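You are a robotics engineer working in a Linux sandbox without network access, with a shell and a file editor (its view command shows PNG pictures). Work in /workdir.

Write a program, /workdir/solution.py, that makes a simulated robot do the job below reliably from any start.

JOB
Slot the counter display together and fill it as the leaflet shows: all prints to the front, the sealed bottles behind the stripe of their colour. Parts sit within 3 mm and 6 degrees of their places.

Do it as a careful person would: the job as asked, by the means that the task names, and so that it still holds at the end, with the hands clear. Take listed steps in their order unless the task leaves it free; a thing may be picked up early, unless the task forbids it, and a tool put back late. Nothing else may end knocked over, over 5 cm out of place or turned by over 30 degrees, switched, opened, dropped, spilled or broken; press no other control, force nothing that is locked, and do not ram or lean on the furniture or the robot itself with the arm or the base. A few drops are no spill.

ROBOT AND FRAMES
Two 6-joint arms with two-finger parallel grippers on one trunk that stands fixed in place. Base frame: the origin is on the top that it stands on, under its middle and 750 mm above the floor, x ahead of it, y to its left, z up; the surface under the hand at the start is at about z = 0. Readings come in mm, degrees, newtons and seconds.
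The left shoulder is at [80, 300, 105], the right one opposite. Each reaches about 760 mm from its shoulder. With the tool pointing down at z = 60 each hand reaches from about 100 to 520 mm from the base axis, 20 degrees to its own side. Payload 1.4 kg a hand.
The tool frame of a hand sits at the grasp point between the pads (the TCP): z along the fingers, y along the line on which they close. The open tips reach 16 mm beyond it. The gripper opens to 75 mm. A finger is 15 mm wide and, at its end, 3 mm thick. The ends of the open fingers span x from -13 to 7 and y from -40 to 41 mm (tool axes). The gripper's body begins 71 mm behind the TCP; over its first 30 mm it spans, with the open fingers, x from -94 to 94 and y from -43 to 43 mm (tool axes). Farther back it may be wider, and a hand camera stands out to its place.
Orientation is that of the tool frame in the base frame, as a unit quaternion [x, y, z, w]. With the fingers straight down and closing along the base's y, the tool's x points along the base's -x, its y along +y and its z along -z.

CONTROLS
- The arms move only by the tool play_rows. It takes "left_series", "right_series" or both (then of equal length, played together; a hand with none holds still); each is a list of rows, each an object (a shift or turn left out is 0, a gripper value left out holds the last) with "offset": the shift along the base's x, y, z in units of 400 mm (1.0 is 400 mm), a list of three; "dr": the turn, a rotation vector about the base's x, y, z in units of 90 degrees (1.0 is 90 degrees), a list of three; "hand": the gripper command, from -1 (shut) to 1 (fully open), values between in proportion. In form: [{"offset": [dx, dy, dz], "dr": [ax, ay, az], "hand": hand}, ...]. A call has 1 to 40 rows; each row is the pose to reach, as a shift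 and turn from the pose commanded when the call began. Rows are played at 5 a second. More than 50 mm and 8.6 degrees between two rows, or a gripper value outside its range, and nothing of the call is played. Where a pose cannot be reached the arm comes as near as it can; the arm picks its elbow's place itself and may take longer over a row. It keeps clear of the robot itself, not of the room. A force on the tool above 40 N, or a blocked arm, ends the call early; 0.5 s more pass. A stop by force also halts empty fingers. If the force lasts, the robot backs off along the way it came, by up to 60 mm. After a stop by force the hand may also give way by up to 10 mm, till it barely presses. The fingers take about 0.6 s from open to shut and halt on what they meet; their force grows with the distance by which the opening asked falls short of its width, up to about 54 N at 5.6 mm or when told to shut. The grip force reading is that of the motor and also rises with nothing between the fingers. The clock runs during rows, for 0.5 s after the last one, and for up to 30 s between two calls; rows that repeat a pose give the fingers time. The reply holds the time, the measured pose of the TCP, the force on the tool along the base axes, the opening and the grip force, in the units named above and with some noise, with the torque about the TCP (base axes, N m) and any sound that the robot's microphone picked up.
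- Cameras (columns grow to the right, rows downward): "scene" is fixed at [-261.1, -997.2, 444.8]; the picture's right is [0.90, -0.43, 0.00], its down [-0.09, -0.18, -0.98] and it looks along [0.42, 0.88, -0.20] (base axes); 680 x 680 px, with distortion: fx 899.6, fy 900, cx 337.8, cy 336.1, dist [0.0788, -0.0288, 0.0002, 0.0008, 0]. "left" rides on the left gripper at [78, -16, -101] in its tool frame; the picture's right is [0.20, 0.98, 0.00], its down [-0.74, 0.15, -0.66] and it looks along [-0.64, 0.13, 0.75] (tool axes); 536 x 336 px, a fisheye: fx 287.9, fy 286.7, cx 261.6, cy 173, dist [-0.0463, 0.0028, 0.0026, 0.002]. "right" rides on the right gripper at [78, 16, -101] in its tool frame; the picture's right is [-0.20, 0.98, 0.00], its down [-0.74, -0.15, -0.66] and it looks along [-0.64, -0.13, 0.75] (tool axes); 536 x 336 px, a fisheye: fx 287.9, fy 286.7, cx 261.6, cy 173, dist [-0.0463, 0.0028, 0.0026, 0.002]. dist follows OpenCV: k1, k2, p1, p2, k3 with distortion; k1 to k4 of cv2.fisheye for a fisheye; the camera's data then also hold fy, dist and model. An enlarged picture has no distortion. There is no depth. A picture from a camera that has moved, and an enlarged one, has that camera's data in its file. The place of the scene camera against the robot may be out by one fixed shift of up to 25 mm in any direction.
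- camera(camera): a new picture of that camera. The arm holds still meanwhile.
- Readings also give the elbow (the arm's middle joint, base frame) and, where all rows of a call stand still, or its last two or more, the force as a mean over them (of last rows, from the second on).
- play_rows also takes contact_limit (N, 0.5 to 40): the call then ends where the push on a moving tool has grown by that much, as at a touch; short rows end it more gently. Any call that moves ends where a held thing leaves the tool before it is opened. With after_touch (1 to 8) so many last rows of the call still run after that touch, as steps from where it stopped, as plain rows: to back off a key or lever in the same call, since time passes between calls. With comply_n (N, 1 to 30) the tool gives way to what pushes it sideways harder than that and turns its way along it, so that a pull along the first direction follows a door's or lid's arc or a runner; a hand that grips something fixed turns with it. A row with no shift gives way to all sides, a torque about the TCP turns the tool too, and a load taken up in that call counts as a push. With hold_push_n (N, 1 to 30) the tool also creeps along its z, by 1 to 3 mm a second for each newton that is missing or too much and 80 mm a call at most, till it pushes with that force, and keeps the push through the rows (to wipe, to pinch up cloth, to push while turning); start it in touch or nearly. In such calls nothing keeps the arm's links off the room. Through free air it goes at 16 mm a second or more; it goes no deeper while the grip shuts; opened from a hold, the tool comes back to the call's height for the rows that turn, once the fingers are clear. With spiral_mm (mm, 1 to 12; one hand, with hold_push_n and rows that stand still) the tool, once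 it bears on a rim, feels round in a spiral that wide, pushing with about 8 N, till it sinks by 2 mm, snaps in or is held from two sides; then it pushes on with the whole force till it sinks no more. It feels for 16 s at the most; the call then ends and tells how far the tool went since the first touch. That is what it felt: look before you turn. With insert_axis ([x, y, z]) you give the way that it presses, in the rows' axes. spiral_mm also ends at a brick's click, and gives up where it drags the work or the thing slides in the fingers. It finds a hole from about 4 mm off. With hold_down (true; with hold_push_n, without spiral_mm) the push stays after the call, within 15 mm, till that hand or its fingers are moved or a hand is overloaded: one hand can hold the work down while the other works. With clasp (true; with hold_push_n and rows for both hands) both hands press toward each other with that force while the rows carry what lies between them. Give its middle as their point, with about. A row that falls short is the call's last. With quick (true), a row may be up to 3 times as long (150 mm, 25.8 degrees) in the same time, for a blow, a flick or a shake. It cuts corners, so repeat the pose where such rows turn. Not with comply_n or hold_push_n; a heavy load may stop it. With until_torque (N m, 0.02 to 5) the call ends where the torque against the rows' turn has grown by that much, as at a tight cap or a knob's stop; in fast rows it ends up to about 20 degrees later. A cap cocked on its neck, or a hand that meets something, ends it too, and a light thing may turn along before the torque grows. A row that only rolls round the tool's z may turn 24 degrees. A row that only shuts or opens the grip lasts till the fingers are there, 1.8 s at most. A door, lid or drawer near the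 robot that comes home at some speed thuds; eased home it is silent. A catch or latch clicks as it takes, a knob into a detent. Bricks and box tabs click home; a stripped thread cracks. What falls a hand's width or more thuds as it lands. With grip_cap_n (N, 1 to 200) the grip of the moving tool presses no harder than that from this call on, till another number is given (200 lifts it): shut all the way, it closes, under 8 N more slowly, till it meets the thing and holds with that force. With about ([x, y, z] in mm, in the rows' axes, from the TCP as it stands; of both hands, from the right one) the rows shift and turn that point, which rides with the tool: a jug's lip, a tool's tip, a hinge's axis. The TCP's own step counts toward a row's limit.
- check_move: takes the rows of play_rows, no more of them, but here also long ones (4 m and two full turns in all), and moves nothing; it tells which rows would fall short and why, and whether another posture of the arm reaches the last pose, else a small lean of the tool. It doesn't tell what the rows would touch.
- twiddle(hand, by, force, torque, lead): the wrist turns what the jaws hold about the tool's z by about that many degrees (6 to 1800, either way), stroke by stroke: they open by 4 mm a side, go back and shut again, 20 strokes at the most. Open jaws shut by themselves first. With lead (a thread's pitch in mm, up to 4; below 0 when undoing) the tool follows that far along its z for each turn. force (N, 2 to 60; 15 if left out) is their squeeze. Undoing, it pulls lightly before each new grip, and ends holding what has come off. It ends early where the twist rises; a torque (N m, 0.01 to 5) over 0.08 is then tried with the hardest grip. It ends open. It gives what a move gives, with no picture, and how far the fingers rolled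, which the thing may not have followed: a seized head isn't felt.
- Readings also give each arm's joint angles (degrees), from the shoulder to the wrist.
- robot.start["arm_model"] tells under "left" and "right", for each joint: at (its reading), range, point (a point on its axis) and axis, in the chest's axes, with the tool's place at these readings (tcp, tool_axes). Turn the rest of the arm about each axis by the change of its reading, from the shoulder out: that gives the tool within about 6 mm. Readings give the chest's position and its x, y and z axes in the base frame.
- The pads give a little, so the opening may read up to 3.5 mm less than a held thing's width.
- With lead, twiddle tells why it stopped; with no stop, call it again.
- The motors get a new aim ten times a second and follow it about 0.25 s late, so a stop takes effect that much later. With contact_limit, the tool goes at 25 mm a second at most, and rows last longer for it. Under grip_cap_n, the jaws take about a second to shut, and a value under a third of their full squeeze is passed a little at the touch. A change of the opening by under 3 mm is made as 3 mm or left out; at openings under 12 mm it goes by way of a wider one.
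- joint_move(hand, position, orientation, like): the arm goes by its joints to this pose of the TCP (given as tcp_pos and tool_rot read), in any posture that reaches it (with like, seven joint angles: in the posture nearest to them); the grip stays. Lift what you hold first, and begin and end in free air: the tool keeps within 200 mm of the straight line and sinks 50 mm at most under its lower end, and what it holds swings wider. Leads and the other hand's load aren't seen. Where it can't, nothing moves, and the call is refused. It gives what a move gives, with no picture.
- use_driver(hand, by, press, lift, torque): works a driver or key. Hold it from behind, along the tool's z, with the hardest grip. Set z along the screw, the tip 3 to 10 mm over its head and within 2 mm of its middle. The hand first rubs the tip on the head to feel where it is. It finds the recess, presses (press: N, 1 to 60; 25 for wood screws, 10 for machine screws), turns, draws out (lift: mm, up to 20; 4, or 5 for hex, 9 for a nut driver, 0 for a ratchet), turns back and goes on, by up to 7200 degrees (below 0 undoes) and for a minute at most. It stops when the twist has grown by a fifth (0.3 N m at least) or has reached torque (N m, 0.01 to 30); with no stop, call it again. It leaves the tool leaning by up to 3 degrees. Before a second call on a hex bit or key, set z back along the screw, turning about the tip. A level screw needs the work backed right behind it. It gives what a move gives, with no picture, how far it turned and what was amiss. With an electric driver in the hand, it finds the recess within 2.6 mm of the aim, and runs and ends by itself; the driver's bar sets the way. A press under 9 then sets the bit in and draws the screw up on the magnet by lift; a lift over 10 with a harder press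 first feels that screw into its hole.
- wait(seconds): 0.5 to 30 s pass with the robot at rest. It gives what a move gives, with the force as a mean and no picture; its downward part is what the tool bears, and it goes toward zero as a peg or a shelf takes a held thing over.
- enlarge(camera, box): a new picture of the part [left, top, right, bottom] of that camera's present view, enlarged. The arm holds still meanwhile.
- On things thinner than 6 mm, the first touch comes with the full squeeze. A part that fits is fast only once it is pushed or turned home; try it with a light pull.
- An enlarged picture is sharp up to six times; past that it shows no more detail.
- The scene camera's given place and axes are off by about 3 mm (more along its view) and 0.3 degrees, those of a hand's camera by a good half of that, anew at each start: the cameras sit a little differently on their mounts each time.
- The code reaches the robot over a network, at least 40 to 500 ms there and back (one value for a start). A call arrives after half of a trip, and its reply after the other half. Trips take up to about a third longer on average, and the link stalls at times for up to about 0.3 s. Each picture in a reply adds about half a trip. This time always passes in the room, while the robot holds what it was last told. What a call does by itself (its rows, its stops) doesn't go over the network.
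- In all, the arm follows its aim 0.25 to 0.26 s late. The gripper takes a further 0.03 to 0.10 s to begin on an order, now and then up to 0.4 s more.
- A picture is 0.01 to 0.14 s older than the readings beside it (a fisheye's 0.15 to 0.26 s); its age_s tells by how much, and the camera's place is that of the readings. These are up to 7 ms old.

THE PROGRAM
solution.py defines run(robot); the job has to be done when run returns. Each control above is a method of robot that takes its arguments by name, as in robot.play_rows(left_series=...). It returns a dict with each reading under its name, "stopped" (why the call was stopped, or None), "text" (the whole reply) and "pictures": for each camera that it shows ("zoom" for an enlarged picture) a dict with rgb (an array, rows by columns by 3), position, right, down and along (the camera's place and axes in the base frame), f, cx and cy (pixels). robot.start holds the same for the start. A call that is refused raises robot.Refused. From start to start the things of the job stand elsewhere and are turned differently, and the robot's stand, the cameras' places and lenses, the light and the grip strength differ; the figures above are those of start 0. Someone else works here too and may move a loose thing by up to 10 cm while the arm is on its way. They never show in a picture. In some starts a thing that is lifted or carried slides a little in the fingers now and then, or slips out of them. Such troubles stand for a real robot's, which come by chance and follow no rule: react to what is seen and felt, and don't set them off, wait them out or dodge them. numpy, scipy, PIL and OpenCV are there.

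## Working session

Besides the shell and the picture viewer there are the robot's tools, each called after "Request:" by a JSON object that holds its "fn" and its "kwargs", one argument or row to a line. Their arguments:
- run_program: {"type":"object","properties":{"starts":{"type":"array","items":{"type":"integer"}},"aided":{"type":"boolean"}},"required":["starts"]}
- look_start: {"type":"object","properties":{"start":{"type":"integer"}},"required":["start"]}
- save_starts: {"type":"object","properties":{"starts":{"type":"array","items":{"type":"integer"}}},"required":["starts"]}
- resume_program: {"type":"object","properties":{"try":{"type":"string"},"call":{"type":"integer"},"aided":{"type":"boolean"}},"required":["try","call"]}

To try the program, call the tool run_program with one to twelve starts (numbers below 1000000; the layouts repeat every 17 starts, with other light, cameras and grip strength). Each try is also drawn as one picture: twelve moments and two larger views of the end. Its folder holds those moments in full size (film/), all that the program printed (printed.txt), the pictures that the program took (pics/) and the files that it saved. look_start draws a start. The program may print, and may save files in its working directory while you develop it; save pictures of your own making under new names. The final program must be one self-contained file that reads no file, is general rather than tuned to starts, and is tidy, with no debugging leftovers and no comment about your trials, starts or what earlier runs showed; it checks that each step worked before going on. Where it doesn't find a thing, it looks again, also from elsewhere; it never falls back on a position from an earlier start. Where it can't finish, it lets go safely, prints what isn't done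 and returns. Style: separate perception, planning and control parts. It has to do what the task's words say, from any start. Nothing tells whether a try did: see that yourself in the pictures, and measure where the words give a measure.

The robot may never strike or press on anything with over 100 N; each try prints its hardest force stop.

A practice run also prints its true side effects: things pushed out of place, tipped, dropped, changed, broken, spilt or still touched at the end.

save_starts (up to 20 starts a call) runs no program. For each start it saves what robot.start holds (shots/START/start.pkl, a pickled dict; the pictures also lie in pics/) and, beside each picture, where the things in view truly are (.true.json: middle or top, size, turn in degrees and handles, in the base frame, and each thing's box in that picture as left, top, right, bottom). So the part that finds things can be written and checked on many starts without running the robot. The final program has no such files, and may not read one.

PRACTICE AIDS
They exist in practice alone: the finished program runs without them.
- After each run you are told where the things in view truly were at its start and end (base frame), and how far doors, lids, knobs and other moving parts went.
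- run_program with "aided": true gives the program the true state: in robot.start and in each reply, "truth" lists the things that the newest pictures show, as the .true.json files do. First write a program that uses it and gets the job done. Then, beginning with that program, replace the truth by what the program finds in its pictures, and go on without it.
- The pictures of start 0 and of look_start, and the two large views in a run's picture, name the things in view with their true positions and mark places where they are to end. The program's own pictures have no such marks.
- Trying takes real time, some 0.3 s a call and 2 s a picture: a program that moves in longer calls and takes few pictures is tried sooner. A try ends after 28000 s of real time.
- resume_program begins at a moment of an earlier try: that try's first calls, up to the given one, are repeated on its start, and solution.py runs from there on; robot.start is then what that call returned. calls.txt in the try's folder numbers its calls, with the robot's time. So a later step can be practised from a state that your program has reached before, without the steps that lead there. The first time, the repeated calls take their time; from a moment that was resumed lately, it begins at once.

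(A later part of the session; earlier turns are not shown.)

```bash
cd /workdir && cat src/4_edges.py src/4b_bottles.py
```

```text
class Edges:
    """Edge points of a shape, paired with the places where a picture shows them."""

    def __init__(self, view, shape, placed, scenery, reach):
        """Looks within reach pixels of where the edges are expected, with the shape so placed before the camera."""
        self.view = view
        expect = round_edges if isinstance(shape, Round) else sharp_edges
        points, tangents, outward, contrast, either_way, trust = expect(view, shape, placed, scenery)
        seen = apply(placed, points)
        pixels = view.project(seen)
        step = view.project(apply(placed, points + 0.2 * tangents)) - pixels
        length = np.linalg.norm(step, axis=1) / 0.2 * np.linalg.norm(seen, axis=1) / view.focal[0]
        normals = unit(step)[:, ::-1] * (-1, 1)
        normals *= np.sign(np.sum((view.project(apply(placed, points + 0.2 * outward)) - pixels) * normals, 1))[:, None]
        keep = length > 0.1

        self.points, self.normals = points[keep], normals[keep]
        self.trust = (trust * np.minimum(length, 1.0) ** 0.5)[keep]
        place, strength = view.find_steps(pixels[keep], self.normals, unit(contrast[keep]), either_way[keep], reach)
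        self.pixels = pixels[keep] + place[:, None] * self.normals
        self.weights = self.trust * np.clip((strength - 2) / 8, 0, 1)

    def errors(self, placed):
        """How far, in pixels, each point misses its edge."""
        return np.sum((self.view.project(apply(placed, self.points)) - self.pixels) * self.normals, 1)

    def equations(self, placed, scale):
        """Normal equations for a small move of the shape along its own axes; errors beyond scale count little."""
        errors = self.errors(placed)
        slope = np.column_stack([self.errors(placed @ shift(*axis * 0.01)) - errors for axis in (X, Y, Z)]) / 0.01
        slope = np.hstack([slope, np.radians(np.cross(self.points, slope))])
        weight = (self.weights / (1 + (errors / scale) ** 2) / (2 * scale)) ** 2
        return slope.T @ (slope * weight[:, None]), slope.T @ (weight * errors)

    def agreement(self, placed, within):
        """The share of the expected edges that the picture shows in their places."""
        good = (np.abs(self.errors(placed)) < within) & (self.weights > 0)
        return np.sum(good * self.trust ** 2) / (np.sum(self.trust ** 2) + 3)


def sharp_edges(view, shape, placed, scenery):
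    """The edge points of flat-faced solids that should show.

    With each come its tangent, its outer side, the colour gained toward that side, whether the colour may as well
    be lost, and how far to trust it.
    """
    points, across, crease, faces_eye = shape.outline(inverse(placed)[:3, 3])
    index = np.flatnonzero(faces_eye & view.shows(apply(placed, points)))
    seen = apply(placed, points[index])
    gap = (0.5 * shape.radii[index, None] + 0.5) * across[index] @ placed[:3, :3].T
    inside, outside = trace(unit(seen - gap), scenery), trace(unit(seen + gap), scenery)
    own = shape.planes[shape.owners[index]]
    keep = np.ones(len(index), bool)
    for side, (depth, _, _) in zip((-1, 1), (inside, outside)):
        met = apply(inverse(placed), unit(seen + side * gap) * np.minimum(depth, 1e4)[:, None])
        on_own = np.max(np.einsum("nfk,nk->nf", own[..., :3], met) + own[..., 3], axis=1) < 0.2
        keep &= (depth > np.linalg.norm(seen, axis=1) - 4) | on_own
    alike = np.abs(outside[1] - inside[1]).max(axis=1) < 1
    contrast = np.where(alike[:, None], inside[1], outside[1] * outside[2][:, None] - inside[1] * inside[2][:, None])
    keep &= np.where(alike, crease[index] | (inside[2] != outside[2]), np.linalg.norm(contrast, axis=1) > 15)
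    index, alike = index[keep], alike[keep]
    return points[index], shape.tangents[index], across[index], contrast[keep], alike, np.where(alike, 0.35, 1.0)


def round_edges(view, shape, placed, scenery):
    """The same for a round thing: its rings and flanks."""
    eye = inverse(placed)[:3, 3]
    bearing, rows = np.arctan2(eye[1], eye[0]), []

    def add(radius, height, angle, flank, contrast, trust):
        out = np.array([np.cos(bearing + angle), np.sin(bearing + angle), 0])
        around = np.cross(Z, out)
        tangent, outward = (Z, out) if flank else (around, Z if abs(angle) < np.radians(80) else out)
        rows.append(np.r_[radius * out + height * Z, tangent, outward, contrast, trust])

    for radius, height, (first, last), contrast, trust in shape.rings:
        for angle in np.radians(np.linspace(first, last, round((last - first) * radius / 130))):
            for side in (-1, 1):
                add(radius, height, side * angle, False, contrast, trust)
    for radius, (low, high), contrast, trust in shape.flanks:
        for height in np.arange(low, high, 2.5):
            for side in (-1, 1):
                add(radius, height, side * np.arccos(min(radius / np.hypot(*eye[:2]), 1)), True, contrast, trust)
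    rows = np.array(rows)
    rows = rows[in_sight(view, apply(placed, rows[:, :3]), [item for item in scenery if item[1] is not placed])]
    return rows[:, 0:3], rows[:, 3:6], rows[:, 6:9], rows[:, 9:12], np.zeros(len(rows), bool), rows[:, 12]


def in_sight(view, points, scenery):
    """Which points lie in the picture with nothing in front of them."""
    return view.shows(points) & (trace(unit(points), scenery)[0] > np.linalg.norm(points, axis=1) - 4)


def trace(directions, scenery):
    """Distance, expected colour and shade along rays from the camera, among (shape, pose) pairs."""
    distance = np.full(len(directions), np.inf)
    colour, shade = np.tile(np.array(TABLE, float), (len(directions), 1)), np.ones(len(directions))
    for shape, placed in scenery:
        origin, rays = inverse(placed)[:3, 3], directions @ placed[:3, :3]
        near = np.flatnonzero(np.linalg.norm(np.cross(shape.middle - origin, rays), axis=1) < shape.extent)
        if len(near):
            reach, solid, normal = shape.cast(origin, rays[near])
            nearer = reach < distance[near]
            near = near[nearer]
            distance[near], colour[near] = reach[nearer], shape.colours[solid[nearer]]
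            shade[near] = np.where(normal[nearer, 2] > 0.5, 1.0, 0.7)
    return distance, colour, shade


def fit(view, things, others, reaches):
    """Moves the things, within their play, till their edges lie on the picture's; others only hide them.

    Reaches are in degrees of view. Returns how well each thing agrees with the picture.
    """
    eye = inverse(view.pose)
    placed = {thing: eye @ thing.pose for thing in things}
    fixed = [(other.shape, eye @ other.pose) for other in others]
    index = {thing: slice(6 * k, 6 * k + 6) for k, thing in enumerate(things)}

    def frame(thing):
        if thing.carrier in placed:
            return placed[thing.carrier]
        return eye if thing.carrier is None else eye @ thing.carrier.pose

    for reach in reaches:
        reach = max(np.radians(reach) * view.focal[0], 2.0)
        scenery = fixed + [(thing.shape, placed[thing]) for thing in things]
        edges = {thing: Edges(view, thing.shape, placed[thing], scenery, reach) for thing in things}
        for _ in range(3):
            normal, right = np.zeros((6 * len(things),) * 2), np.zeros(6 * len(things))
            for thing in things:
                own = index[thing]
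                matrix, vector = edges[thing].equations(placed[thing], max(0.5, reach / 3.5))
                slope = np.zeros((6, len(right)))
                slope[:, own] = np.eye(6)
                if thing.carrier in placed:
                    slope[:, index[thing.carrier]] = -carried_motion(thing.home)
                slope /= thing.play[:, None]
                stray = six_of(inverse(frame(thing) @ thing.home) @ placed[thing]) / thing.play
                normal += slope.T @ slope
                right += slope.T @ stray
                normal[own, own] += matrix
                right[own] += vector
            step = -np.linalg.solve(normal, right)
            placed = {thing: placed[thing] @ small_pose(step[index[thing]]) for thing in things}
    for thing in things:
        thing.offset = inverse(frame(thing)) @ placed[thing]
    within = max(0.8, np.radians(0.1) * view.focal[0])
    return {thing: edges[thing].agreement(placed[thing], within) for thing in things}


def carried_motion(offset):
    """The matrix that turns a small move of a carrier into that of a thing at this offset on it."""
    back = offset[:3, :3].T
    matrix = np.zeros((6, 6))
    matrix[:3, :3] = matrix[3:, 3:] = back
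    matrix[:3, 3:] = back @ np.radians(np.cross(np.eye(3), offset[:3, 3])).T
    return matrix


def search(view, things, others, xs, ys, yaws):
    """Finds where on the table the first thing, with those that it carries, looks most like the picture."""
    eye, root = inverse(view.pose), things[0]
    parts = [(thing.shape, inverse(root.pose) @ thing.pose) for thing in things]
    hiding = [(other.shape, eye @ other.pose) for other in others]
    low, high = root.shape.corners.min(axis=0) - 12, root.shape.corners.max(axis=0) + 12
    spacing = np.sqrt(np.prod((high - low)[:2]) / 1400)
    ground = np.mgrid[low[0]:high[0]:spacing, low[1]:high[1]:spacing, 0:1].reshape(3, -1).T
    ground[:, :2] += np.random.default_rng(0).uniform(-0.5, 0.5, (len(ground), 2)) * spacing

    def best_near(x, y, yaw, span, step):
        placed = eye @ flat_pose(x, y, yaw)
        points = apply(placed, ground)
        rays = unit(points)
        depth, colour, shade = trace(rays, [(shape, placed @ offset) for shape, offset in parts])
        points = np.where(np.isfinite(depth)[:, None], rays * np.minimum(depth, 1e4)[:, None], points)
        shown = np.isinf(trace(rays, hiding)[0]) & view.shows(points)
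        if shown.mean() < 0.3:
            return -1.0, x, y, yaw
        moves = np.mgrid[-span:span + 0.1:step, -span:span + 0.1:step, 0:1].reshape(3, -1).T
        found = np.sqrt(view.sample(view.project(points[shown] + (moves @ eye[:3, :3].T)[:, None])))
        wanted = np.sqrt(colour * shade[:, None])[shown]
        found = unit((found - found.mean(axis=1, keepdims=True)).reshape(len(moves), -1))
        scores = found @ unit((wanted - wanted.mean(axis=0)).ravel()) * min(1.0, shown.mean() / 0.6) ** 0.5
        return (scores.max(), *(moves[scores.argmax(), :2] + (x, y)), yaw)

    coarse = sorted((best_near(x, y, yaw, 20, 8) for x in np.arange(xs[0] + 20, xs[1] + 20, 48)
                     for y in np.arange(ys[0] + 20, ys[1] + 20, 48) for yaw in yaws), reverse=True)
    score, x, y, yaw = max(best_near(x, y, yaw + more, 6, 2) for _, x, y, yaw in coarse[:4] for more in range(-6, 7, 2))
    return flat_pose(x, y, yaw), score


def hues(colours):
    """Two numbers for a colour whatever its brightness: red against green, and yellow against blue."""
    colours = np.asarray(colours, np.float32)
    return colours @ np.float32([[1, 0.5], [-1, 0.5], [0, -1]]) / (colours.mean(axis=-1, keepdims=True) + 3)


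def bottle_likeness(view, white, places):
    """For each kind: how much the picture looks like such a bottle standing at each place. And how much of it shows."""
    toward = unit((view.pose[:3, 3] - places) * (1, 1, 0))[:, None]
    eye, picture = inverse(view.pose), hues(view.smooth * np.float32(150 / white))
    hidden = np.zeros(picture.shape[:2], np.uint8)
    for solid in view.fingers.shape.solids:
        corners = apply(eye @ view.fingers.pose, solid.corners)
        points = np.linspace(corners[:, None] + 0 * corners, corners[None] + 0 * corners[:, None], 6).reshape(-1, 3)
        cv2.fillConvexPoly(hidden, cv2.convexHull(view.project(points[points[:, 2] > 5]).astype(np.int32)), 1)

    def sight(radius, heights, angles):
        angle, height = np.reshape(np.meshgrid(np.radians(angles), heights), (2, -1, 1))
        points = places[:, None] + radius * (np.cos(angle) * toward + np.sin(angle) * np.cross(Z, toward)) + height * Z
        points = apply(eye, points)
        pixels = view.project(points)
        return view.sample(pixels, picture), view.shows(points) & (view.sample(pixels, hidden) == 0)

    def match(part, colour, spread):
        return np.mean(part[1] * np.exp(-0.5 * np.sum((part[0] - hues(colour)) ** 2, axis=-1) / spread ** 2), axis=1)

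    button, collar = sight(6.5, (102, 109, 115), (-50, 0, 50, 180)), sight(10.5, (79, 85, 91), (-45, 0, 45))
    band, paper = sight(LABEL_RADIUS, (47, 51), (-50, -25, 0, 25, 50)), sight(LABEL_RADIUS, (30, 39), (-50, -25, 0, 25, 50))
    body = sight(18, (60,), (-70, -35, 0, 35, 70))
    shown = np.mean([part[1].mean(axis=1) for part in (button, collar, band, paper)], axis=0)
    plain = match(paper, (100, 100, 100), 0.12) * (0.5 + 0.5 * match(body, LIQUID, 0.25))
    likeness = {}
    for kind, (stripe, cap) in BOTTLE_COLOURS.items():
        sprayer = (match(button, cap, 0.11) + match(collar, cap, 0.13)) / 2
        likeness[kind] = 0.4 * sprayer + 0.6 * (sprayer * match(band, stripe, 0.18) * plain) ** (1 / 2)
    return likeness, shown


def spot_bottles(views, white, xs, ys):
    """Places (score, kind, x, y) where the pictures show a standing bottle, the likeliest first."""
    grid = np.mgrid[xs[0]:xs[1]:2.5, ys[0]:ys[1]:2.5, 2:3][..., 0]
    places = grid.reshape(3, -1).T
    found = [bottle_likeness(view, white, places) for view in views]
    shown = np.maximum(sum(shown for _, shown in found), 0.5 + 0.35 * len(views))
    peaks = []
    for kind in BOTTLE_COLOURS:
        score = (sum(likeness[kind] for likeness, _ in found) / shown).reshape(grid.shape[1:]).astype(np.float32)
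        score = cv2.GaussianBlur(score, (0, 0), 0.7)
        for i, j in np.argwhere((score == cv2.dilate(score, np.ones((9, 9)))) & (score > 0.12)):
            peaks.append((score[i, j], kind, *grid[:2, i, j]))
    spots = []
    for peak in sorted(peaks, reverse=True):
        if all(np.hypot(peak[2] - x, peak[3] - y) > 34 for _, _, x, y in spots):
            spots.append(peak)
    return spots


def read_print(view, bottle, others):
    """By how much a bottle is to be turned about its axis for its word to lie on the picture's; and the misfit."""
    placed = inverse(view.pose) @ bottle.pose
    eye = inverse(placed)[:3, 3]
    angles = np.degrees(np.arctan2(eye[1], eye[0])) + np.arange(-58, 59.0)
    around = LABEL_RADIUS * np.stack([np.cos(np.radians(angles)), np.sin(np.radians(angles)), 0 * angles], -1)
    points = apply(placed, around + np.arange(26, 42, 0.5)[:, None, None] * Z)
    shown = in_sight(view, points[-8], [(other.shape, inverse(view.pose) @ other.pose) for other in others])
    if shown.sum() < 60:
        return 0.0, 1.0
    light = view.sample(view.project(points), view.rgb).mean(axis=-1)
    paper = cv2.blur(cv2.dilate(np.percentile(light, 90, axis=0)[None], np.ones((1, 9))), (15, 1))[0]
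    ink = (1 - light[-15:].mean(axis=0) / (paper + 1))[shown]
    word = np.array(list(PRINTS[bottle.kind]), float) * 0.8 / 9
    turns = np.arange(-90, 90, 0.5)
    wanted = np.interp(wrap(angles[shown] - turns[:, None], 180), np.arange(-60.5, 60, 3), word)
    misfit = np.var(wanted - ink, axis=1) + 0.3 * np.mean(wanted + 0.05 - ink, axis=1) ** 2
    return turns[misfit.argmin()], misfit.min() / misfit[np.abs(wrap(turns - turns[misfit.argmin()], 180)) > 8].min()
```

```bash
cd /workdir && cat src/5_scene.py src/6a_kin.py src/6b_plans.py
```

```text
FINE, COARSE = (1.2, 0.7, 0.4, 0.25, 0.2), (3.0, 2.2, 1.5, 1.0, 0.7, 0.4, 0.25, 0.2)
IN_RACK, IN_HAND = (2, 0.3, 0.1, 1.5, 0.1, 0.3), (1, 0.25, 1, 0.3, 0.7, 0.3)
STANDING, LET_GO = (5, 5, 2.5, 0.5, 0.5, 1), (1.5, 0.7, 1.5, 2, 1.5, 0.7)
IN_OTHER_HAND, BOTTLE_IN_HAND = (1.5, 1.5, 1.5, 0.5, 0.7, 0.5), (1.5, 1.5, 0.7, 0.7, 0.7, 1)
SLID = (6, 1.5, 6, 2, 6, 2)
WORK_AREA = (170, 460), (-80, 420)


class Scene:
    """The things of the job, each where it was last seen."""

    def __init__(self, grippers):
        self.base, self.rack, self.boards = Thing("base", base_shape()), Thing("rack", rack_shape()), kit()
        self.bottles, self.grippers = [], grippers
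        self.white, self.stripes = np.array(WHITE, float), {}
        for board in self.boards.values():
            board.put(self.rack, board.in_rack, IN_RACK)

    def parts(self):
        return list(self.boards.values()) + self.bottles

    def on(self, carrier):
        """A thing and the parts that it carries."""
        return [carrier] + [part for part in self.parts() if part.carrier is carrier]

    def update(self, view, things, reaches=FINE):
        """Fits the things to a picture. Returns how well each agrees with it."""
        others = [thing for thing in self.grippers + [self.base, self.rack] + self.parts() if thing not in things]
        for thing in things:
            if thing.carrier is None:
                thing.home = thing.offset
        return fit(view, things, others, reaches)

    def best_of(self, view, part, guesses, play, reaches=FINE):
        """Fits a part from each guess of its offset, and keeps the fit that agrees best. Returns that agreement."""
        fits = []
        for guess in guesses:
            part.put(part.carrier, guess, play)
            fits.append((self.update(view, [part], reaches)[part], part.offset))
        agreement, offset = max(fits, key=lambda pair: pair[0])
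        part.put(part.carrier, offset, play)
        return agreement

    def follow(self, view, part, agreement):
        """Where a held part agrees badly with the picture, tries whether it has slid in the fingers."""
        if agreement > 0.6:
            return agreement
        offset = part.offset
        slid = self.best_of(view, part, [offset], SLID, COARSE)
        if slid < max(agreement + 0.12, 0.35):
            slid = self.best_of(view, part, [offset @ slide for slide in part.slides], SLID, COARSE) if agreement < 0.25 else 0
        if slid < max(agreement + 0.12, 0.35):
            part.offset = offset
            return agreement
        return slid

    def find(self, view, root):
        """Searches a picture for the base or the rack. Returns whether it was found."""
        before = root.offset
        root.offset, score = search(view, self.on(root), [view.fingers], *WORK_AREA, (-28, -14, 0, 14, 28))
        root.play = np.array((20, 20, 20, 5, 5, 5), float)
        found = score > 0.3 and self.update(view, self.on(root), COARSE)[root] > 0.3
        root.put(None, root.offset if found else before, ON_TABLE)
        return found

    def note_stripes(self, view):
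        """Reads which kind of bottle belongs behind each stripe of the front board. Returns whether that was plain."""
        placed = inverse(view.pose) @ self.boards["front board"].pose
        spots = np.mgrid[-39.4:40:39.4, -14:15:4, -2:-1, 12:46:4]
        points = np.stack([spots[0] + spots[1], spots[2], spots[3]], -1).reshape(3, -1, 3)
        seen = np.median(hues(view.sample(view.project(apply(placed, points))) * 150 / self.white), axis=1)
        bands = hues([band for band, _ in BOTTLE_COLOURS.values()])
        kinds = [list(BOTTLE_COLOURS)[k] for k in np.argmax(unit(seen) @ unit(bands).T, axis=1)]
        self.stripes = dict(zip((PITCH, 0, -PITCH), kinds))
        return len(set(kinds)) == 3 and np.linalg.norm(seen, axis=1).min() > 0.15

    def note_lean(self, view, ticket):
        """Finds by how much the ticket leans in its slot: its outline has to cover what is yellow. Returns that lean."""
        eye = inverse(view.pose)
        seat = eye @ self.base.pose @ ticket.seat
        points = apply(seat, np.mgrid[-26:26:1.0, -8:8:0.2, ticket.height:ticket.height + 1].reshape(3, -1).T)
        points = points[view.shows(points)]
        hiding = trace(unit(points), [(thing.shape, eye @ thing.pose) for thing in self.grippers + [self.base]])
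        points = points[np.isfinite(hiding[0]) & (hiding[0] > np.linalg.norm(points, axis=1))]
        yellow = hues(view.sample(view.project(points)[None])[0] * 150 / self.white)[:, 1] > 0.35
        places = {lean: shift(y=0.06 * lean) @ pose(turn(X * lean)) for lean in np.arange(-12, 12.1, 0.5)}
        lean = max(places, key=lambda lean: np.sum(np.isfinite(trace(unit(points), [(ticket.shape, seat @ places[lean])])[0]) == yellow))
        ticket.offset = ticket.seat @ places[lean]
        return lean

    def note_white(self, view):
        """Takes the colour of white things in this light from the base's tiles."""
        tiles = [(x, y, TILE_TOP) for x in (-30, -15, 15, 30) for y in (-PITCH, 0, PITCH)]
        pixels = view.project(apply(inverse(view.pose) @ self.base.pose, tiles))
        self.white = np.median(view.sample(pixels[None])[0], axis=0)

    def loose_spots(self, views, xs, ys):
        """Places (score, kind, x, y) outside the display where bottles seem to stand."""
        spots = spot_bottles(views, self.white, xs, ys)
        return [spot for spot in spots if np.abs(apply(inverse(self.base.pose), (*spot[2:], 0))).max() > 95]

    def note_bottles(self, views):
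        """Replaces the bottles outside the display with those that the pictures show."""
        self.bottles[:] = [bottle for bottle in self.bottles if bottle.carrier is not None]
        x, y = self.base.pose[:2, 3]
        for score, kind, *place in self.loose_spots(views, (x - 180, x + 280), (y - 30, y + 400)):
            if score > 0.18 and sum(bottle.kind == kind for bottle in self.bottles) < 2:
                self.bottles.append(Bottle(kind))
                self.bottles[-1].put(None, flat_pose(*place, 0, 2), STANDING)

    def note_print(self, view, bottle):
        """Turns a bottle about its axis as its print shows. Returns whether the print could be read."""
        others = [thing for thing in self.grippers + self.parts() if thing is not bottle]
        by, doubt = read_print(view, bottle, others)
        if doubt < 0.65:
            bottle.home, bottle.offset = bottle.home @ flat_pose(0, 0, by), bottle.offset @ flat_pose(0, 0, by)
        return doubt < 0.65


# ======================================================================================
# Planning
# ======================================================================================

JOINTS = [0, 1, 3, 4, 5, 6]


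class Kinematics:
    """An arm's joints, and how its true tool and camera lie against their readings."""

    # How far these errors may go: the joints' zeros, their bending, the camera's mount, the tool's place at rest.
    SPREADS = np.r_[[2.0] * 6, 0.3, 0.3, 1.0, 1.0, [1.7] * 3, [0.2] * 3, [4.0] * 3]

    def __init__(self, start, side):
        model, chest = start["arm_model"][side], np.round(start["chest position"])
        self.rest, self.limits = np.array(model["at"])[JOINTS], np.array(model["range"])[JOINTS]
        self.points, self.axes = np.array(model["point"])[JOINTS] + chest, unit(np.array(model["axis"])[JOINTS])
        self.tool = pose(Rotation.from_matrix(np.transpose(model["tool_axes"])).as_matrix(), model["tcp"] + chest)
        self.set_errors(np.zeros(len(self.SPREADS)))

    def set_errors(self, errors):
        self.errors = errors
        self.mount_error = small_pose(errors[10:16])
        self.displacement = shift(*errors[16:] + (self.tool - self.forward(self.rest + self.misreading(self.rest)))[:3, 3])

    def chain(self, angles):
        """The tool's pose, and a point and the direction of each joint's axis."""
        link, points, axes = np.eye(4), [], []
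        for point, axis, angle in zip(self.points, self.axes, angles - self.rest):
            points.append(apply(link, point))
            axes.append(link[:3, :3] @ axis)
            rotation = turn(axis * angle)
            link = link @ pose(rotation, point - rotation @ point)
        return link @ self.tool, np.array(points), np.array(axes)

    def forward(self, angles):
        return self.chain(angles)[0]

    def jacobian(self, angles, tip=np.eye(4)):
        tool, points, axes = self.chain(angles)
        tool = tool @ tip
        return tool, np.vstack([np.radians(np.cross(axes, tool[:3, 3] - points)).T, axes.T])

    def solve(self, goal, angles, tip=np.eye(4)):
        """The readings at which the tool truly is at the goal or, where a limit forbids that, leans least about tip."""
        low, high = self.limits[:, 0] + (2.5, 2.5, 30, 2.5, 2.5, 2.5), self.limits[:, 1] - 2.5
        angles, weights = np.clip(angles, low, high), np.array([1, 1, 1, 0.1, 0.1, 0.1])
        goal, misreading = inverse(self.displacement) @ goal @ tip, self.misreading(angles)
        for _ in range(40):
            tool, slope = self.jacobian(angles + misreading, tip)
            error, slope = difference(goal, tool) * weights, slope * weights[:, None]
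            step = np.linalg.lstsq(slope, error, rcond=None)[0]
            held = (angles >= high) & (step > 0) | (angles <= low) & (step < 0)
            if held.any():
                step = np.linalg.lstsq(slope * ~held, error, rcond=None)[0]
            longest = np.abs(step).max()
            angles = np.clip(angles + step * 12 / max(longest, 12), low, high)
            if longest < 0.02:
                break
            if longest > 0.5:
                misreading = self.misreading(angles)
        return angles

    def reached(self, goal, angles):
        """The true pose that the tool takes when it is sent to the goal."""
        return self.true_forward(self.solve(goal, angles))

    def weight_torques(self, angles):
        tool, points, axes = self.chain(angles)
        centres = np.array([points[1:3].mean(axis=0), points[2:4].mean(axis=0), points[4], points[5],
                            apply(tool, (-10, 0, -95))])
        weights = np.outer([1.4, 1.0, 0.45, 0.4, 0.65], -9.8e-3 * Z)
        return np.array([np.cross(centres[k - 1:] - points[k], weights[k - 1:]).sum(axis=0) @ axes[k] for k in range(1, 5)])

    def misreading(self, angles):
        """True joint angles less the read ones."""
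        return self.errors[:6] + np.r_[0, self.errors[6:10] * self.weight_torques(angles), 0]

    def true_forward(self, angles):
        return self.displacement @ self.forward(angles + self.misreading(angles))

    def true_tool(self, angles, read):
        return self.true_forward(angles) @ inverse(self.forward(angles)) @ read

    def true_camera(self, angles, read):
        return self.true_tool(angles, read) @ self.mount_error


def calibrate(kinematics, sightings, known=()):
    """Fits the arm's errors so that the things seen stand level on the table, each in one place.

    A sighting holds the joint angles, the camera's read pose, a thing, and that thing's pose before the camera.
    The places of the known things are kept; those of the others are fitted too.
    """
    free = list(dict.fromkeys(thing for _, _, thing, _ in sightings if thing not in known))
    count = len(kinematics.SPREADS)

    def residuals(x):
        kinematics.set_errors(x[:count])
        for thing, place in zip(free, x[count:].reshape(-1, 3)):
            thing.home = thing.offset = flat_pose(*place)
        misses = [difference(thing.pose @ inverse(seen), kinematics.true_camera(angles, read))
                  for angles, read, thing, seen in sightings]
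        return np.r_[np.ravel(np.array(misses) / (1, 1, 1, 0.3, 0.3, 0.3)), x[:count] / kinematics.SPREADS]

    start = np.concatenate([kinematics.errors] + [(*thing.pose[:2, 3], yaw_of(thing.pose)) for thing in free])
    return residuals(least_squares(residuals, start, loss="soft_l1", f_scale=2.0, max_nfev=12).x)[:-count]


SAFE_HEIGHT = 170.0      # the open fingers pass over the bottles at this height

# Where the hands look from, given from the base (left hand) and from the rack (right hand).
LEFT_STATIONS = [tool_pose((35, -110, 150), -90, 15), tool_pose((5, -50, 150), -80),
                 tool_pose((35, -10, 170), 0, 25), tool_pose((5, 55, 145))]
RIGHT_STATIONS = [tool_pose((-40, -110, 175), 60, 10), tool_pose((-70, -50, 165), 20, 10),
                  tool_pose((-20, -60, 150), 90, 15), tool_pose((60, -120, 170), 90, 40)]

SEARCH_STATIONS = [tool_pose((290, 215, SAFE_HEIGHT)), tool_pose((290, 90, 215), -30, 15),
                   tool_pose((260, 320, SAFE_HEIGHT), 0, 10), tool_pose((380, 230, SAFE_HEIGHT), -50, 10)]


def gate(height, attitude=np.eye(4)):
    """The places, from a part's seat, over a slot's mouth at that height and inside it."""
    return shift(z=height + 3.5) @ attitude, shift(z=height - 10) @ attitude


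def left_corner_first(inward):
    """The sign tilted in its own plane about its left corner, which is set a little toward the middle."""
    return shift(inward - 64.5) @ pose(turn(-Y * 6)) @ shift(64.5)


# How a part goes in: the tool's pose on it, the places (from its seat) that it passes on its way down,
# the slots that it has to enter, its play once it is in, and its pose on the seat as it is let go.
Plan = namedtuple("Plan", "grasp way gates play home", defaults=[np.eye(4)])
SIDE_PLAN = Plan(tool_pose((-4, 0, 58), 0, 20), [shift(z=52)], [gate(40)], (0.4, 0.4, 0.3, 0.8, 0.3, 0.4))
SHORT_PLAN = Plan(tool_pose((-26, 0, 44), 0, 15), [shift(z=62)], [gate(50), gate(25), gate(8)],
                  (0.4, 0.4, 0.3, 1.5, 0.5, 0.4))
PLANS = {
    "left side board": SIDE_PLAN,
    "right side board": SIDE_PLAN,
    "long divider": Plan(tool_pose((-5, 0, 43), 0, 10), [flat_pose(0, 0, 20, 85), flat_pose(0, 0, 20, 16)], [gate(8)],
                         (0.4, 0.4, 0.3, 4, 0.3, 0.3)),
    "left short divider": SHORT_PLAN,
    "right short divider": SHORT_PLAN,
    "front board": Plan(tool_pose((-8, 0, 45), 0, 12), [shift(0, -4, 62), shift(0, -4, 46)], [gate(40)],
                        (0.4, 0.4, 0.3, 0.8, 0.3, 0.4)),
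}
FRAME = list(PLANS)
PLANS["sign"] = Plan(tool_pose((40, 0, 160), 180, 70), [shift(0, 14, 62), shift(0, 4, 50) @ left_corner_first(2)],
                     [gate(40, left_corner_first(2)), (shift(z=31) @ left_corner_first(0), shift(-0.5, 0, 27))],
                     (0.4, 0.4, 0.3, 1, 0.3, 0.4))
LEANING = pose(turn(X * 4.5))        # holding the ticket so, the gripper clears the bottles
PLANS["price ticket"] = Plan(tool_pose((0, 0, 37)), [shift(0, -4, 20) @ LEANING], [gate(8, LEANING)],
                             (1, 0.4, 0.3, 4, 0.3, 0.5), LEANING)
BOTTLE_PLAN = Plan(None, [], [gate(72), gate(42)], (1, 1, 0.3, 0.3, 0.3, 1))
STRIPE_STATION = tool_pose((-75, 0, 130), 0, 5)
SIGN_STATION = tool_pose((137, 72, 150), -84, 7)
BOTTLE_STATIONS = [tool_pose((40, 120, 175), 10, 10), tool_pose((80, 110, 170), 80, 10), tool_pose((-63, 120, 185), 50, 5)]
MORE_BOTTLE_STATIONS = [tool_pose((120, 20, 175), 10, 15), tool_pose((130, 170, 175), 30, 20),
                        tool_pose((20, 220, 175), 70, 20), tool_pose((-90, 130, 175), 85, 10)]
BOTTLE_GRIP = BOTTLE_HEIGHT - 6      # the height on a bottle at which it is taken
CARRY_HEIGHT = 158.0                 # a bottle's foot passes over the others at this height


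def on_table(thing, z=0.0):
    return flat_pose(*thing.pose[:2, 3], yaw_of(thing.pose), z)


def raised(tool):
    return shift(z=max(SAFE_HEIGHT - tool[2, 3], 0)) @ tool


def nudge(side, opening, by):
    """The tool's pose, from the ticket's seat, at which the finger on that side is so far past its upright face."""
    return shift(0, side * (by - 1), 27) @ pose(turn(X * 12)) @ tool_pose((0, side * opening / 2, 16))


def bottle_grasp(kinematics, bottle, seat):
    """The tool's pose on a bottle with which the arm best reaches both it and, with its print in front, its seat."""
    def cost(heading, lean, flip):
        grasp = tool_pose((0, 0, BOTTLE_GRIP), heading, lean)
        stands = flat_pose(*bottle.pose[:2, 3], yaw_of(bottle.pose) + flip, bottle.pose[2, 3])
        goals = (shift(z=12) @ stands @ grasp, shift(z=60) @ seat @ grasp)
        misses = [np.linalg.norm(difference(kinematics.reached(goal, kinematics.rest), goal)) for goal in goals]
        return sum(misses) + abs(heading) / 40 + lean / 30

    options = [(heading, lean, flip) for heading in (-40, -20, 0, 20, 40) for lean in (8, 18) for flip in (0, 180)
               if abs(wrap(yaw_of(bottle.pose) + flip + heading - bearing(kinematics, bottle.pose))) < 105]
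    heading, lean, flip = min(options, key=lambda option: cost(*option))
    return tool_pose((0, 0, BOTTLE_GRIP), heading, lean), flip


def bearing(kinematics, place):
    """The heading from an arm's shoulder to a place."""
    x, y = place[:2, 3] - kinematics.points[0, :2]
    return np.degrees(np.arctan2(y, x))
```

```bash
cd /workdir && cat src/7_arm.py src/8_job.py
```

```text
# ======================================================================================
# Control
# ======================================================================================

class Trouble(Exception):
    """A step could not be done."""


class Moved(Trouble):
    """The base or the rack is not where it was."""

    def __init__(self, thing):
        super().__init__(f"the {thing.name} is not where it was")
        self.thing = thing


class Slipped(Trouble):
    """A held part has left the fingers."""


class Arm:
    """One arm with its gripper and camera. All poses given to it and read from it are true ones."""

    FRICTION = np.array([0.25, 0.15, 0.52, 0.31, 0.28, 0.3])   # degrees by which a joint stops short of its aim
    LOAD_FRICTION = np.array([0, 0.06, 0, 0.15, 0.1, 0])       # and so much more for each N m that it bears
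    BACKLASH = np.array([0.15, 0, 0, 0, 0, 0.07])              # degrees by which a link trails its motor

    def __init__(self, robot, side):
        self.robot, self.side = robot, side
        self.kinematics = Kinematics(robot.start, side)
        self.lens = View(robot.start["pictures"][side])
        self.camera, self.fingers = Thing("camera", None), Thing("gripper", None)
        self.aim = self.read_pose(robot.start)                   # the pose last commanded, as it would be read
        self.mount = inverse(self.aim) @ self.lens.read_pose
        self.angles = self.wanted = np.array(robot.start[side + "_joint angles"])[JOINTS]
        self.sag = np.zeros(6)                                   # by how much each joint's aim has to lead at rest
        self.tip = np.eye(4)                                     # the point of the tool or its load that leads
        self.load, self.load_opening, self.taken_at = None, 0.0, None
        self.take(robot.start)

    @property
    def tool(self):
        return self.fingers.pose

    def read_pose(self, reply):
        return pose(Rotation.from_quat(reply[self.side + "_tool_rot"]).as_matrix(), reply[self.side + "_tcp_pos"])

    def take(self, reply):
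        """Takes in the readings of a reply."""
        motors, read = np.array(reply[self.side + "_joint angles"])[JOINTS], self.read_pose(reply)
        tool, slope = self.kinematics.jacobian(motors)
        self.motors = motors + np.linalg.solve(slope.T @ slope + 4 * np.eye(6), slope.T @ difference(read, tool))
        self.angles = np.clip(self.angles, self.motors - self.BACKLASH, self.motors + self.BACKLASH)
        self.opening = reply[self.side + "_opening"]
        self.fingers.shape = gripper_shape(self.opening)
        self.locate(read @ self.mount)

    def locate(self, read_camera):
        kinematics = self.kinematics
        self.read_camera = kinematics.forward(self.angles) @ inverse(kinematics.forward(self.motors)) @ read_camera
        self.camera.offset = kinematics.true_camera(self.angles, self.read_camera)
        self.fingers.offset = kinematics.true_tool(self.angles, self.read_camera @ inverse(self.mount))

    def look(self, points=None):
        """A picture: the whole view, or an enlarged part of it that holds the given points."""
        if points is None:
            picture = self.robot.camera(camera=self.side)["pictures"][self.side]
        else:
            size = np.array([self.lens.width, self.lens.height])
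            pixels = np.clip(self.lens.project(apply(inverse(self.camera.pose), points)), 0, size)
            side = int(np.clip(np.ptp(pixels, axis=0).max() + 24, 100, size.min()))
            corner = np.clip((pixels.min(axis=0) + pixels.max(axis=0) - side) / 2, 0, size - side).astype(int)
            picture = self.robot.enlarge(camera=self.side, box=np.r_[corner, corner + side].tolist())["pictures"]["zoom"]
        view = View(picture)
        self.locate(view.read_pose)
        view.pose, view.fingers = self.camera.pose, copy(self.fingers)
        return view

    def play(self, aims, opening=None, **options):
        """Commands the poses, one a row. Returns whether they were played to the end."""
        for first in range(0, len(aims), 40):
            part = aims[first:first + 40]
            rows = [{"offset": list(six[:3] / 400), "dr": list(six[3:] / 90)}
                    for six in (difference(aim, self.aim) for aim in part)]
            if opening is not None:
                rows[0]["hand"] = float(np.clip(opening / 37.5 - 1, -1, 1))
            reply = self.robot.play_rows(**{self.side + "_series": rows}, **options)
            self.take(reply)
            self.aim = self.read_pose(reply) if reply["stopped"] else part[-1]
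            if self.load is not None and self.opening < self.load_opening / 2:
                self.load, self.tip = None, np.eye(4)
                raise Slipped("it slipped out of the fingers")
            if reply["stopped"]:
                return False
            if any("out of reach" in key for key in reply):
                self.rest_here(reply)
                return False
        return True

    def rest_here(self, reply):
        """After rows that fell short, makes the pose reached the pose commanded."""
        try:
            self.take(self.robot.joint_move(hand=self.side, position=reply[self.side + "_tcp_pos"],
                                            orientation=reply[self.side + "_tool_rot"]))
        except self.robot.Refused:
            pass
        self.aim = self.read_pose(reply)

    def move(self, *goals, step=35.0, opening=None, **options):
        """Goes through the goals along straight lines, by about step a row, each joint led against its friction."""
        kinematics = self.kinematics
        aims, last, angles, lead = [self.aim], self.tool @ self.tip, self.angles, np.zeros(6)
        for goal in goals:
            six = difference(goal @ self.tip, last)
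            count = int(np.ceil(max(np.linalg.norm(six[:3]) / step, np.linalg.norm(six[3:]) / 6.5, 0.01)))
            for k in range(1, count + 1):
                between = moved(last, six * k / count) @ inverse(self.tip)
                before, angles = angles, kinematics.solve(between, angles, self.tip)
                lead = np.clip(lead + (angles - before) / 0.2, -1, 1)
                friction = self.FRICTION + self.LOAD_FRICTION * np.abs(np.r_[0, kinematics.weight_torques(angles), 0])
                aim = kinematics.forward(angles + self.sag + lead * (friction + self.BACKLASH))
                aims += rows_between(aims[-1], aim)
            last = goal @ self.tip
        self.wanted, self.angles = angles, angles - lead
        return self.play(aims[1:] + aims[-1:], opening, **options)

    def correct(self, goal, within=0.7, tries=1):
        """Moves again while the tool is off the goal that it was sent to, and learns the sag from the miss."""
        for _ in range(tries):
            six = difference(self.kinematics.true_forward(self.wanted) @ self.tip, self.tool @ self.tip)
            if max(np.linalg.norm(six[:3]), 1.5 * np.linalg.norm(six[3:])) < within:
                return
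            self.learn()
            self.move(goal)

    def learn(self):
        miss = self.wanted - self.angles
        self.sag = np.clip(self.sag + 0.6 * np.clip(miss, -0.8, 0.8), -1.3, 1.3)

    def grip(self, part):
        """Shuts the fingers. Returns whether they hold something as thick as the part."""
        self.play([self.aim] * 2, 0, grip_cap_n=part.squeeze)
        if 0.35 < self.opening and abs(self.opening + 1 - part.thickness) < 1 + part.thickness / 8:
            self.load, self.load_opening, self.taken_at = part, self.opening, self.tool
        return self.load is part

    def release(self):
        self.load, self.tip = None, np.eye(4)
        self.play([self.aim] * 2, self.opening + 12)

    def lead_with(self, part):
        """From now on the part's foot keeps to the way that is asked, where the tool cannot."""
        self.tip = shift(*(inverse(self.tool) @ part.pose)[:3, 3])


def rows_between(start, end):
    """Poses from start to end, no farther apart than a row may go."""
    six = difference(end, start)
    count = int(np.ceil(max(np.linalg.norm(six[:3]) / 48, np.linalg.norm(six[3:]) / 8.3, 0.01)))
    return [moved(start, six * k / count) for k in range(1, count + 1)]


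class Job:
    """The leaflet's steps."""

    def __init__(self, robot):
        self.left, self.right = Arm(robot, "left"), Arm(robot, "right")
        self.scene = Scene([self.left.fingers, self.right.fingers])
        self.base, self.rack, self.boards = self.scene.base, self.scene.rack, self.scene.boards

    def steps(self):
        """The sign is taken up first because it stands in the way of the boards beside it."""
        steps = [("find the base and the rack", self.survey), ("take up the sign", self.take_sign)]
        steps += [("fit the " + name, partial(self.fit_board, self.boards[name])) for name in FRAME]
        for row, x in (("back", PITCH / 2 - 0.4), ("front", -PITCH / 2)):
            for column, y in (("right", -PITCH), ("middle", 0), ("left", PITCH)):
                steps.append((f"fill the {row} {column} cell", partial(self.fit_bottle, x, y)))
        return steps + [("fit the sign", self.fit_sign), ("fit the price ticket", self.fit_ticket)]

    # ---- finding the base and the rack

    def survey(self):
        arm = self.left
        for hand in (self.left, self.right):
            hand.move(raised(hand.tool))
        view = self.find([self.base, self.rack])
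        self.calibrate(arm, [on_table(self.base) @ station for station in LEFT_STATIONS], view)
        view = arm.look()
        self.scene.update(view, [self.base])
        self.scene.note_white(view)

    def find(self, missing):
        """Searches from one station after another till the things are found. Returns the last picture."""
        arm = self.left
        for station in SEARCH_STATIONS:
            arm.move(raised(arm.tool), station, opening=None if arm.load else 75)
            view = arm.look()
            missing = [root for root in missing if not self.scene.find(view, root)]
            if not missing:
                return view
        raise Trouble(f"the {missing[0].name} is not found")

    def calibrate(self, arm, stations, view=None, known=()):
        """Looks at the base and the rack from several stations, and learns the arm's errors from that."""
        sightings = []
        for station in [None] * (view is not None) + stations:
            if station is not None:
                arm.move(station, opening=10)
                arm.learn()
                view = arm.look()
            for root in (self.base, self.rack):
                before, rough = root.offset, len(sightings) < 4
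                root.play = np.array((20, 20, 20, 5, 5, 5) if rough else ON_TABLE, float)
                if self.scene.update(view, self.scene.on(root), COARSE if rough else FINE)[root] > 0.45:
                    sightings.append((arm.angles, arm.read_camera, root, inverse(view.pose) @ root.pose))
                root.put(None, before, ON_TABLE)
                if sightings:
                    calibrate(arm.kinematics, sightings, known)
                arm.locate(view.read_pose)
                view.pose = arm.camera.pose

    # ---- bringing a held part into its seat

    def tool_for(self, arm, part, place):
        """The tool's pose that brings a held part to a place given from its seat."""
        return self.base.pose @ part.seat @ place @ inverse(part.pose) @ arm.tool

    def place_of(self, part):
        return inverse(self.base.pose @ part.seat) @ part.pose

    def watch(self, arm, part, close=True):
        """Looks at a held part and the display, with the left hand's camera. Returns how well the base agrees."""
        scene, bottle = self.scene, isinstance(part, Bottle)
        around = np.vstack([apply(part.pose, part.foot * 1.2), apply(self.base.pose @ part.seat, part.foot * 1.2)])
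        around = np.vstack([around + 25 * axis for axis in (X, -X, Y, -Y)])
        if bottle:
            around = np.vstack([around, apply(part.pose, part.shape.corners)])
        view = self.left.look(around if close else None)
        things = [thing for thing in scene.on(self.base) if not isinstance(thing, Bottle)]
        agreement = scene.update(view, things + [part], FINE if close and arm is self.left else COARSE)
        scene.follow(view, part, agreement[part])
        if bottle:
            scene.note_print(view, part)
        part.put(part.carrier, part.offset, BOTTLE_IN_HAND if bottle else IN_HAND if arm is self.left else IN_OTHER_HAND)
        if bottle or arm is self.right:
            arm.lead_with(part)
        return agreement[self.base]

    def hover(self, arm, part, place, within):
        """Brings a held part to a place by sight."""
        for _ in range(5):
            goal = self.tool_for(arm, part, place)
            arm.move(goal, step=12)
            arm.correct(goal, within, 2)
            self.watch(arm, part)
            miss = np.abs(apply(self.place_of(part), part.foot) - apply(place, part.foot)).max(axis=0)
            if np.all(miss < (1.3 * within, within, 3)):
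                return

    def pass_gate(self, arm, part, over, inside, within):
        """Lowers a held part into a slot. Where it lands on the rim, it starts again from against its slide."""
        bias = np.eye(4)
        for _ in range(10):
            self.hover(arm, part, bias @ over, within)
            before = self.place_of(part)[:3, 3]
            arm.move(self.tool_for(arm, part, bias @ inside), step=2.5)
            self.watch(arm, part)
            if np.max((apply(self.place_of(part), part.foot) - apply(inside, part.foot))[:, 2]) < 7:
                return
            bias = shift(*np.clip(0.3 * (before - self.place_of(part)[:3, 3]), -1.2, 1.2)[:2])
        raise Trouble("it does not enter its slot")

    def lower(self, arm, part, plan, within=0.8):
        """Brings a held part down into its seat, and lets go of it there."""
        if self.watch(arm, part, close=False) < 0.25 and self.watch(arm, part, close=False) < 0.25:
            raise Moved(self.base)
        for place in plan.way:
            self.hover(arm, part, place, 2.0)
        for over, inside in plan.gates:
            self.pass_gate(arm, part, over, inside, within)
        for press in (5, 8, 11):
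            arm.move(self.tool_for(arm, part, shift(z=-press) @ plan.home), step=5)
            self.watch(arm, part)
            if apply(self.place_of(part), part.foot)[:, 2].max() < 2:
                break
        arm.move(self.tool_for(arm, part, shift(z=-1) @ plan.home))
        place = self.place_of(part)
        arm.release()
        part.put(self.base, part.seat @ place, LET_GO)

    def check_seat(self, part, plan):
        """Looks whether a part that was let go sits in its place."""
        view = self.left.look()
        self.scene.update(view, [thing for thing in self.scene.on(self.base) if thing is not part])
        self.scene.best_of(view, part, [part.seat @ plan.home, part.offset], LET_GO)
        if np.abs(apply(self.place_of(part), part.foot) - part.foot).max() > 3.5:
            raise Trouble("it does not sit in its place")
        part.home, part.play = part.seat, np.array(plan.play, float)

    # ---- boards

    def pick(self, arm, board, approach):
        """Takes a board by its faces and draws it up out of its slot."""
        root, grasp = board.carrier, PLANS[board.name].grasp

        def goal():
            return on_table(board, board.pose[2, 3]) @ grasp

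        arm.move(approach @ goal(), opening=24)
        agreement = self.scene.update(arm.look(), self.scene.on(root), COARSE)
        if max(agreement[root], agreement[board]) < 0.3:
            raise Moved(root)
        near = moved(goal(), 0.2 * six_of(approach))
        arm.move(near, step=20)
        arm.correct(near, 1.5)
        self.scene.update(arm.look(), self.scene.on(root))
        held = goal()
        arm.move(held, step=8)
        arm.correct(held, 1.2, 2)
        if not arm.grip(board):
            arm.release()
            arm.move(approach @ held, step=12)
            raise Trouble("the fingers missed it")
        inside, flat = inverse(arm.tool) @ board.pose, inverse(grasp)
        flat[[0, 2], 3] = inside[[0, 2], 3]
        board.put(arm.camera, inverse(arm.camera.pose) @ arm.tool @ flat, (1.5, 1.5, 1.5, 0.7, 1, 0.7))
        arm.move(shift(z=28 if root is self.rack else 60) @ held, step=7)

    def fit_board(self, board):
        arm, plan = self.left, PLANS[board.name]
        if arm.load is None:
            arm.move(raised(arm.tool), raised(on_table(board) @ plan.grasp), opening=24)
            self.pick(arm, board, shift(z=55))
        start = self.tool_for(arm, board, plan.way[0])
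        arm.move(shift(0, 30, 70) @ arm.tool, shift(z=100 - plan.way[0][2, 3]) @ start, shift(z=6) @ start)
        self.lower(arm, board, plan)
        arm.move(shift(z=30) @ arm.tool, step=12)
        self.check_seat(board, plan)

    def take_sign(self):
        arm = self.right
        self.left.move(on_table(self.base) @ LEFT_STATIONS[-1])
        self.calibrate(arm, [on_table(self.rack) @ station for station in RIGHT_STATIONS], known=(self.base, self.rack))
        self.pick(arm, self.boards["sign"], shift(y=-60))
        arm.move(shift(0, -150, 5) @ arm.tool, step=20)

    def fit_sign(self):
        """The right hand brings the sign, and the left one watches from behind the display."""
        arm, sign, plan = self.right, self.boards["sign"], PLANS["sign"]
        station = on_table(self.base) @ SIGN_STATION
        self.left.move(raised(self.left.tool), shift(0, 40, 30) @ station, station, opening=2)
        self.scene.update(self.left.look(), self.scene.on(self.base), COARSE)
        if arm.load is None:
            self.pick(arm, sign, shift(y=-60))
        else:
            start = self.tool_for(arm, sign, plan.way[0])
            arm.move(shift(10, -200, 15) @ start, shift(10, 0, 10) @ start, step=25)
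        sign.play = np.array((6, 6, 6, 1.5, 1.5, 1.5))
        self.lower(arm, sign, plan)
        arm.move(shift(0, -60, 20) @ arm.tool, step=12)
        self.check_seat(sign, plan)
        arm.move(shift(30, -330, 30) @ arm.tool, step=25)
        self.left.move(*(on_table(self.base) @ tool_pose((x, y, 175), -90) for x, y in ((135, 130), (-100, 130), (-100, -60))))

    def fit_ticket(self):
        """The ticket has play enough to lean: where it does, a finger pushes it just past upright."""
        arm, ticket = self.left, self.boards["price ticket"]
        self.fit_board(ticket)
        by, side = 2.1, 0
        for _ in range(6):
            view = arm.look(apply(self.base.pose @ ticket.seat, ticket.shape.corners * (2.5, 40, 1)))
            self.scene.update(view, [thing for thing in self.scene.on(self.base) if thing is not ticket])
            lean = self.scene.note_lean(view, ticket)
            if -6 < lean < 3:
                return arm.move(shift(-40, 0, 100) @ arm.tool)
            by, side = by + 0.7 if np.sign(lean) == side else 2.1, np.sign(lean)
            beside, pushed = (self.base.pose @ ticket.seat @ nudge(side, 14, depth) for depth in (-7, by))
            arm.move(shift(z=15) @ beside, beside, step=5, opening=14)
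            arm.move(moved(beside, 0.8 * difference(pushed, beside)), step=2)
            arm.learn()
            arm.move(pushed, step=2)
            arm.move(shift(z=10) @ pushed, shift(z=30) @ beside, step=3)
        raise Trouble("it leans")

    # ---- bottles

    def read_stripes(self):
        arm = self.left
        for lift in (0, 25):
            arm.move(raised(arm.tool), on_table(self.base, lift) @ STRIPE_STATION, opening=75)
            view = arm.look()
            self.scene.update(view, self.scene.on(self.base), COARSE)
            if self.scene.note_stripes(view):
                return
        self.scene.stripes = {}
        raise Trouble("the stripes cannot be read")

    def find_bottles(self, stations):
        arm, views = self.left, []
        for station in stations:
            arm.move(raised(arm.tool), on_table(self.base) @ station, opening=75)
            views.append(arm.look())
        self.scene.note_bottles(views)

    def sight_bottle(self, bottle):
        """Looks at a loose bottle from where the hand is. Returns whether it stands about where it was."""
        view = self.left.look(apply(bottle.pose, bottle.shape.corners * (1.8, 1.8, 1)))
        x, y = bottle.pose[:2, 3]
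        spots = [spot for spot in self.scene.loose_spots([view], (x - 20, x + 20), (y - 20, y + 20)) if spot[1] == bottle.kind]
        if not spots:
            return False
        bottle.put(None, flat_pose(*spots[0][2:], yaw_of(bottle.pose), 2), STANDING)
        return self.scene.update(view, [bottle], COARSE)[bottle] > 0.45 and self.scene.note_print(view, bottle)

    def take_bottle(self, bottle):
        """Takes a bottle by its cover from above. Returns whether that worked."""
        arm = self.left
        station = flat_pose(*bottle.pose[:2, 3], bearing(arm.kinematics, bottle.pose)) @ tool_pose((-40, 0, 165), 0, 10)
        arm.move(raised(arm.tool), station, opening=50)
        arm.learn()
        if not self.sight_bottle(bottle):
            return False
        grasp, flip = bottle_grasp(arm.kinematics, bottle, self.base.pose @ bottle.seat)
        bottle.offset = bottle.offset @ flat_pose(0, 0, flip)
        for height in (38, 14):
            goal = shift(z=height) @ on_table(bottle, bottle.pose[2, 3]) @ grasp
            arm.move(goal, step=15 if height < 20 else 35, opening=42)
            arm.correct(goal, 2)
            if not self.sight_bottle(bottle):
                return False
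        goal = on_table(bottle, bottle.pose[2, 3]) @ grasp
        arm.move(goal, step=8)
        arm.correct(goal, 1.2, 2)
        if not arm.grip(bottle):
            arm.move(arm.tool, opening=42)
            return False
        bottle.put(arm.camera, inverse(arm.camera.pose) @ bottle.pose, (4, 4, 1, 2, 2, 1))
        arm.lead_with(bottle)
        arm.move(shift(z=25) @ arm.tool, step=10)
        return True

    def fetch_bottle(self, kind, seat):
        for stations in (None, BOTTLE_STATIONS, BOTTLE_STATIONS, MORE_BOTTLE_STATIONS, MORE_BOTTLE_STATIONS):
            if stations:
                self.find_bottles(stations)
            for bottle in self.scene.bottles:
                if bottle.kind == kind and bottle.carrier is None:
                    bottle.seat = seat
                    if self.take_bottle(bottle):
                        return
        raise Trouble(f"no {kind} bottle is found")

    def fit_bottle(self, x, y):
        arm = self.left
        if not self.scene.stripes:
            self.read_stripes()
        if arm.load is None:
            self.fetch_bottle(self.scene.stripes[y], flat_pose(x, y, 0, TILE_TOP))
        bottle = arm.load
        above = [self.tool_for(arm, bottle, shift(z=z)) for z in (CARRY_HEIGHT - TILE_TOP, 112)]
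        arm.move(shift(z=CARRY_HEIGHT - bottle.pose[2, 3]) @ arm.tool, *above, step=25)
        self.lower(arm, bottle, BOTTLE_PLAN, 1.2)
        arm.move(shift(z=42) @ arm.tool, step=12)
        self.check_seat(bottle, BOTTLE_PLAN)

    # ---- when things go wrong

    def attempt(self, step):
        """Does a step, and starts it again where it fails."""
        for tries_left in (2, 1, 0):
            try:
                return step()
            except Moved as moved_thing:
                if not tries_left:
                    raise
                self.find([moved_thing.thing])
            except Slipped:
                raise
            except Trouble:
                if not tries_left:
                    raise

    def stand_down(self):
        """Sets what the hands hold back where it was taken, and lifts them clear."""
        for arm, away in ((self.left, shift(z=60)), (self.right, shift(0, -150, 20))):
            try:
                if arm.load is not None:
                    height = max(arm.tool[2, 3] + 60, arm.taken_at[2, 3] + (150 if arm is self.left else 30))
                    over = shift(z=25) @ arm.taken_at
                    arm.move(*(shift(z=height - tool[2, 3]) @ tool for tool in (arm.tool, over)), over, step=20)
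                    arm.correct(over, 0.8, 3)
                    arm.move(arm.taken_at, step=4)
                    arm.release()
                    arm.move(away @ arm.tool, step=15)
                arm.move(raised(arm.tool))
            except Trouble:
                continue


def run(robot):
    job = Job(robot)
    steps = job.steps()
    for done, (name, step) in enumerate(steps):
        try:
            job.attempt(step)
        except (Trouble, robot.Refused) as trouble:
            print(f"Could not {name}: {trouble}.")
            job.stand_down()
            print("Not done:", "; ".join(name for name, _ in steps[done:]))
            return
    print("The display is put together and filled.")
```

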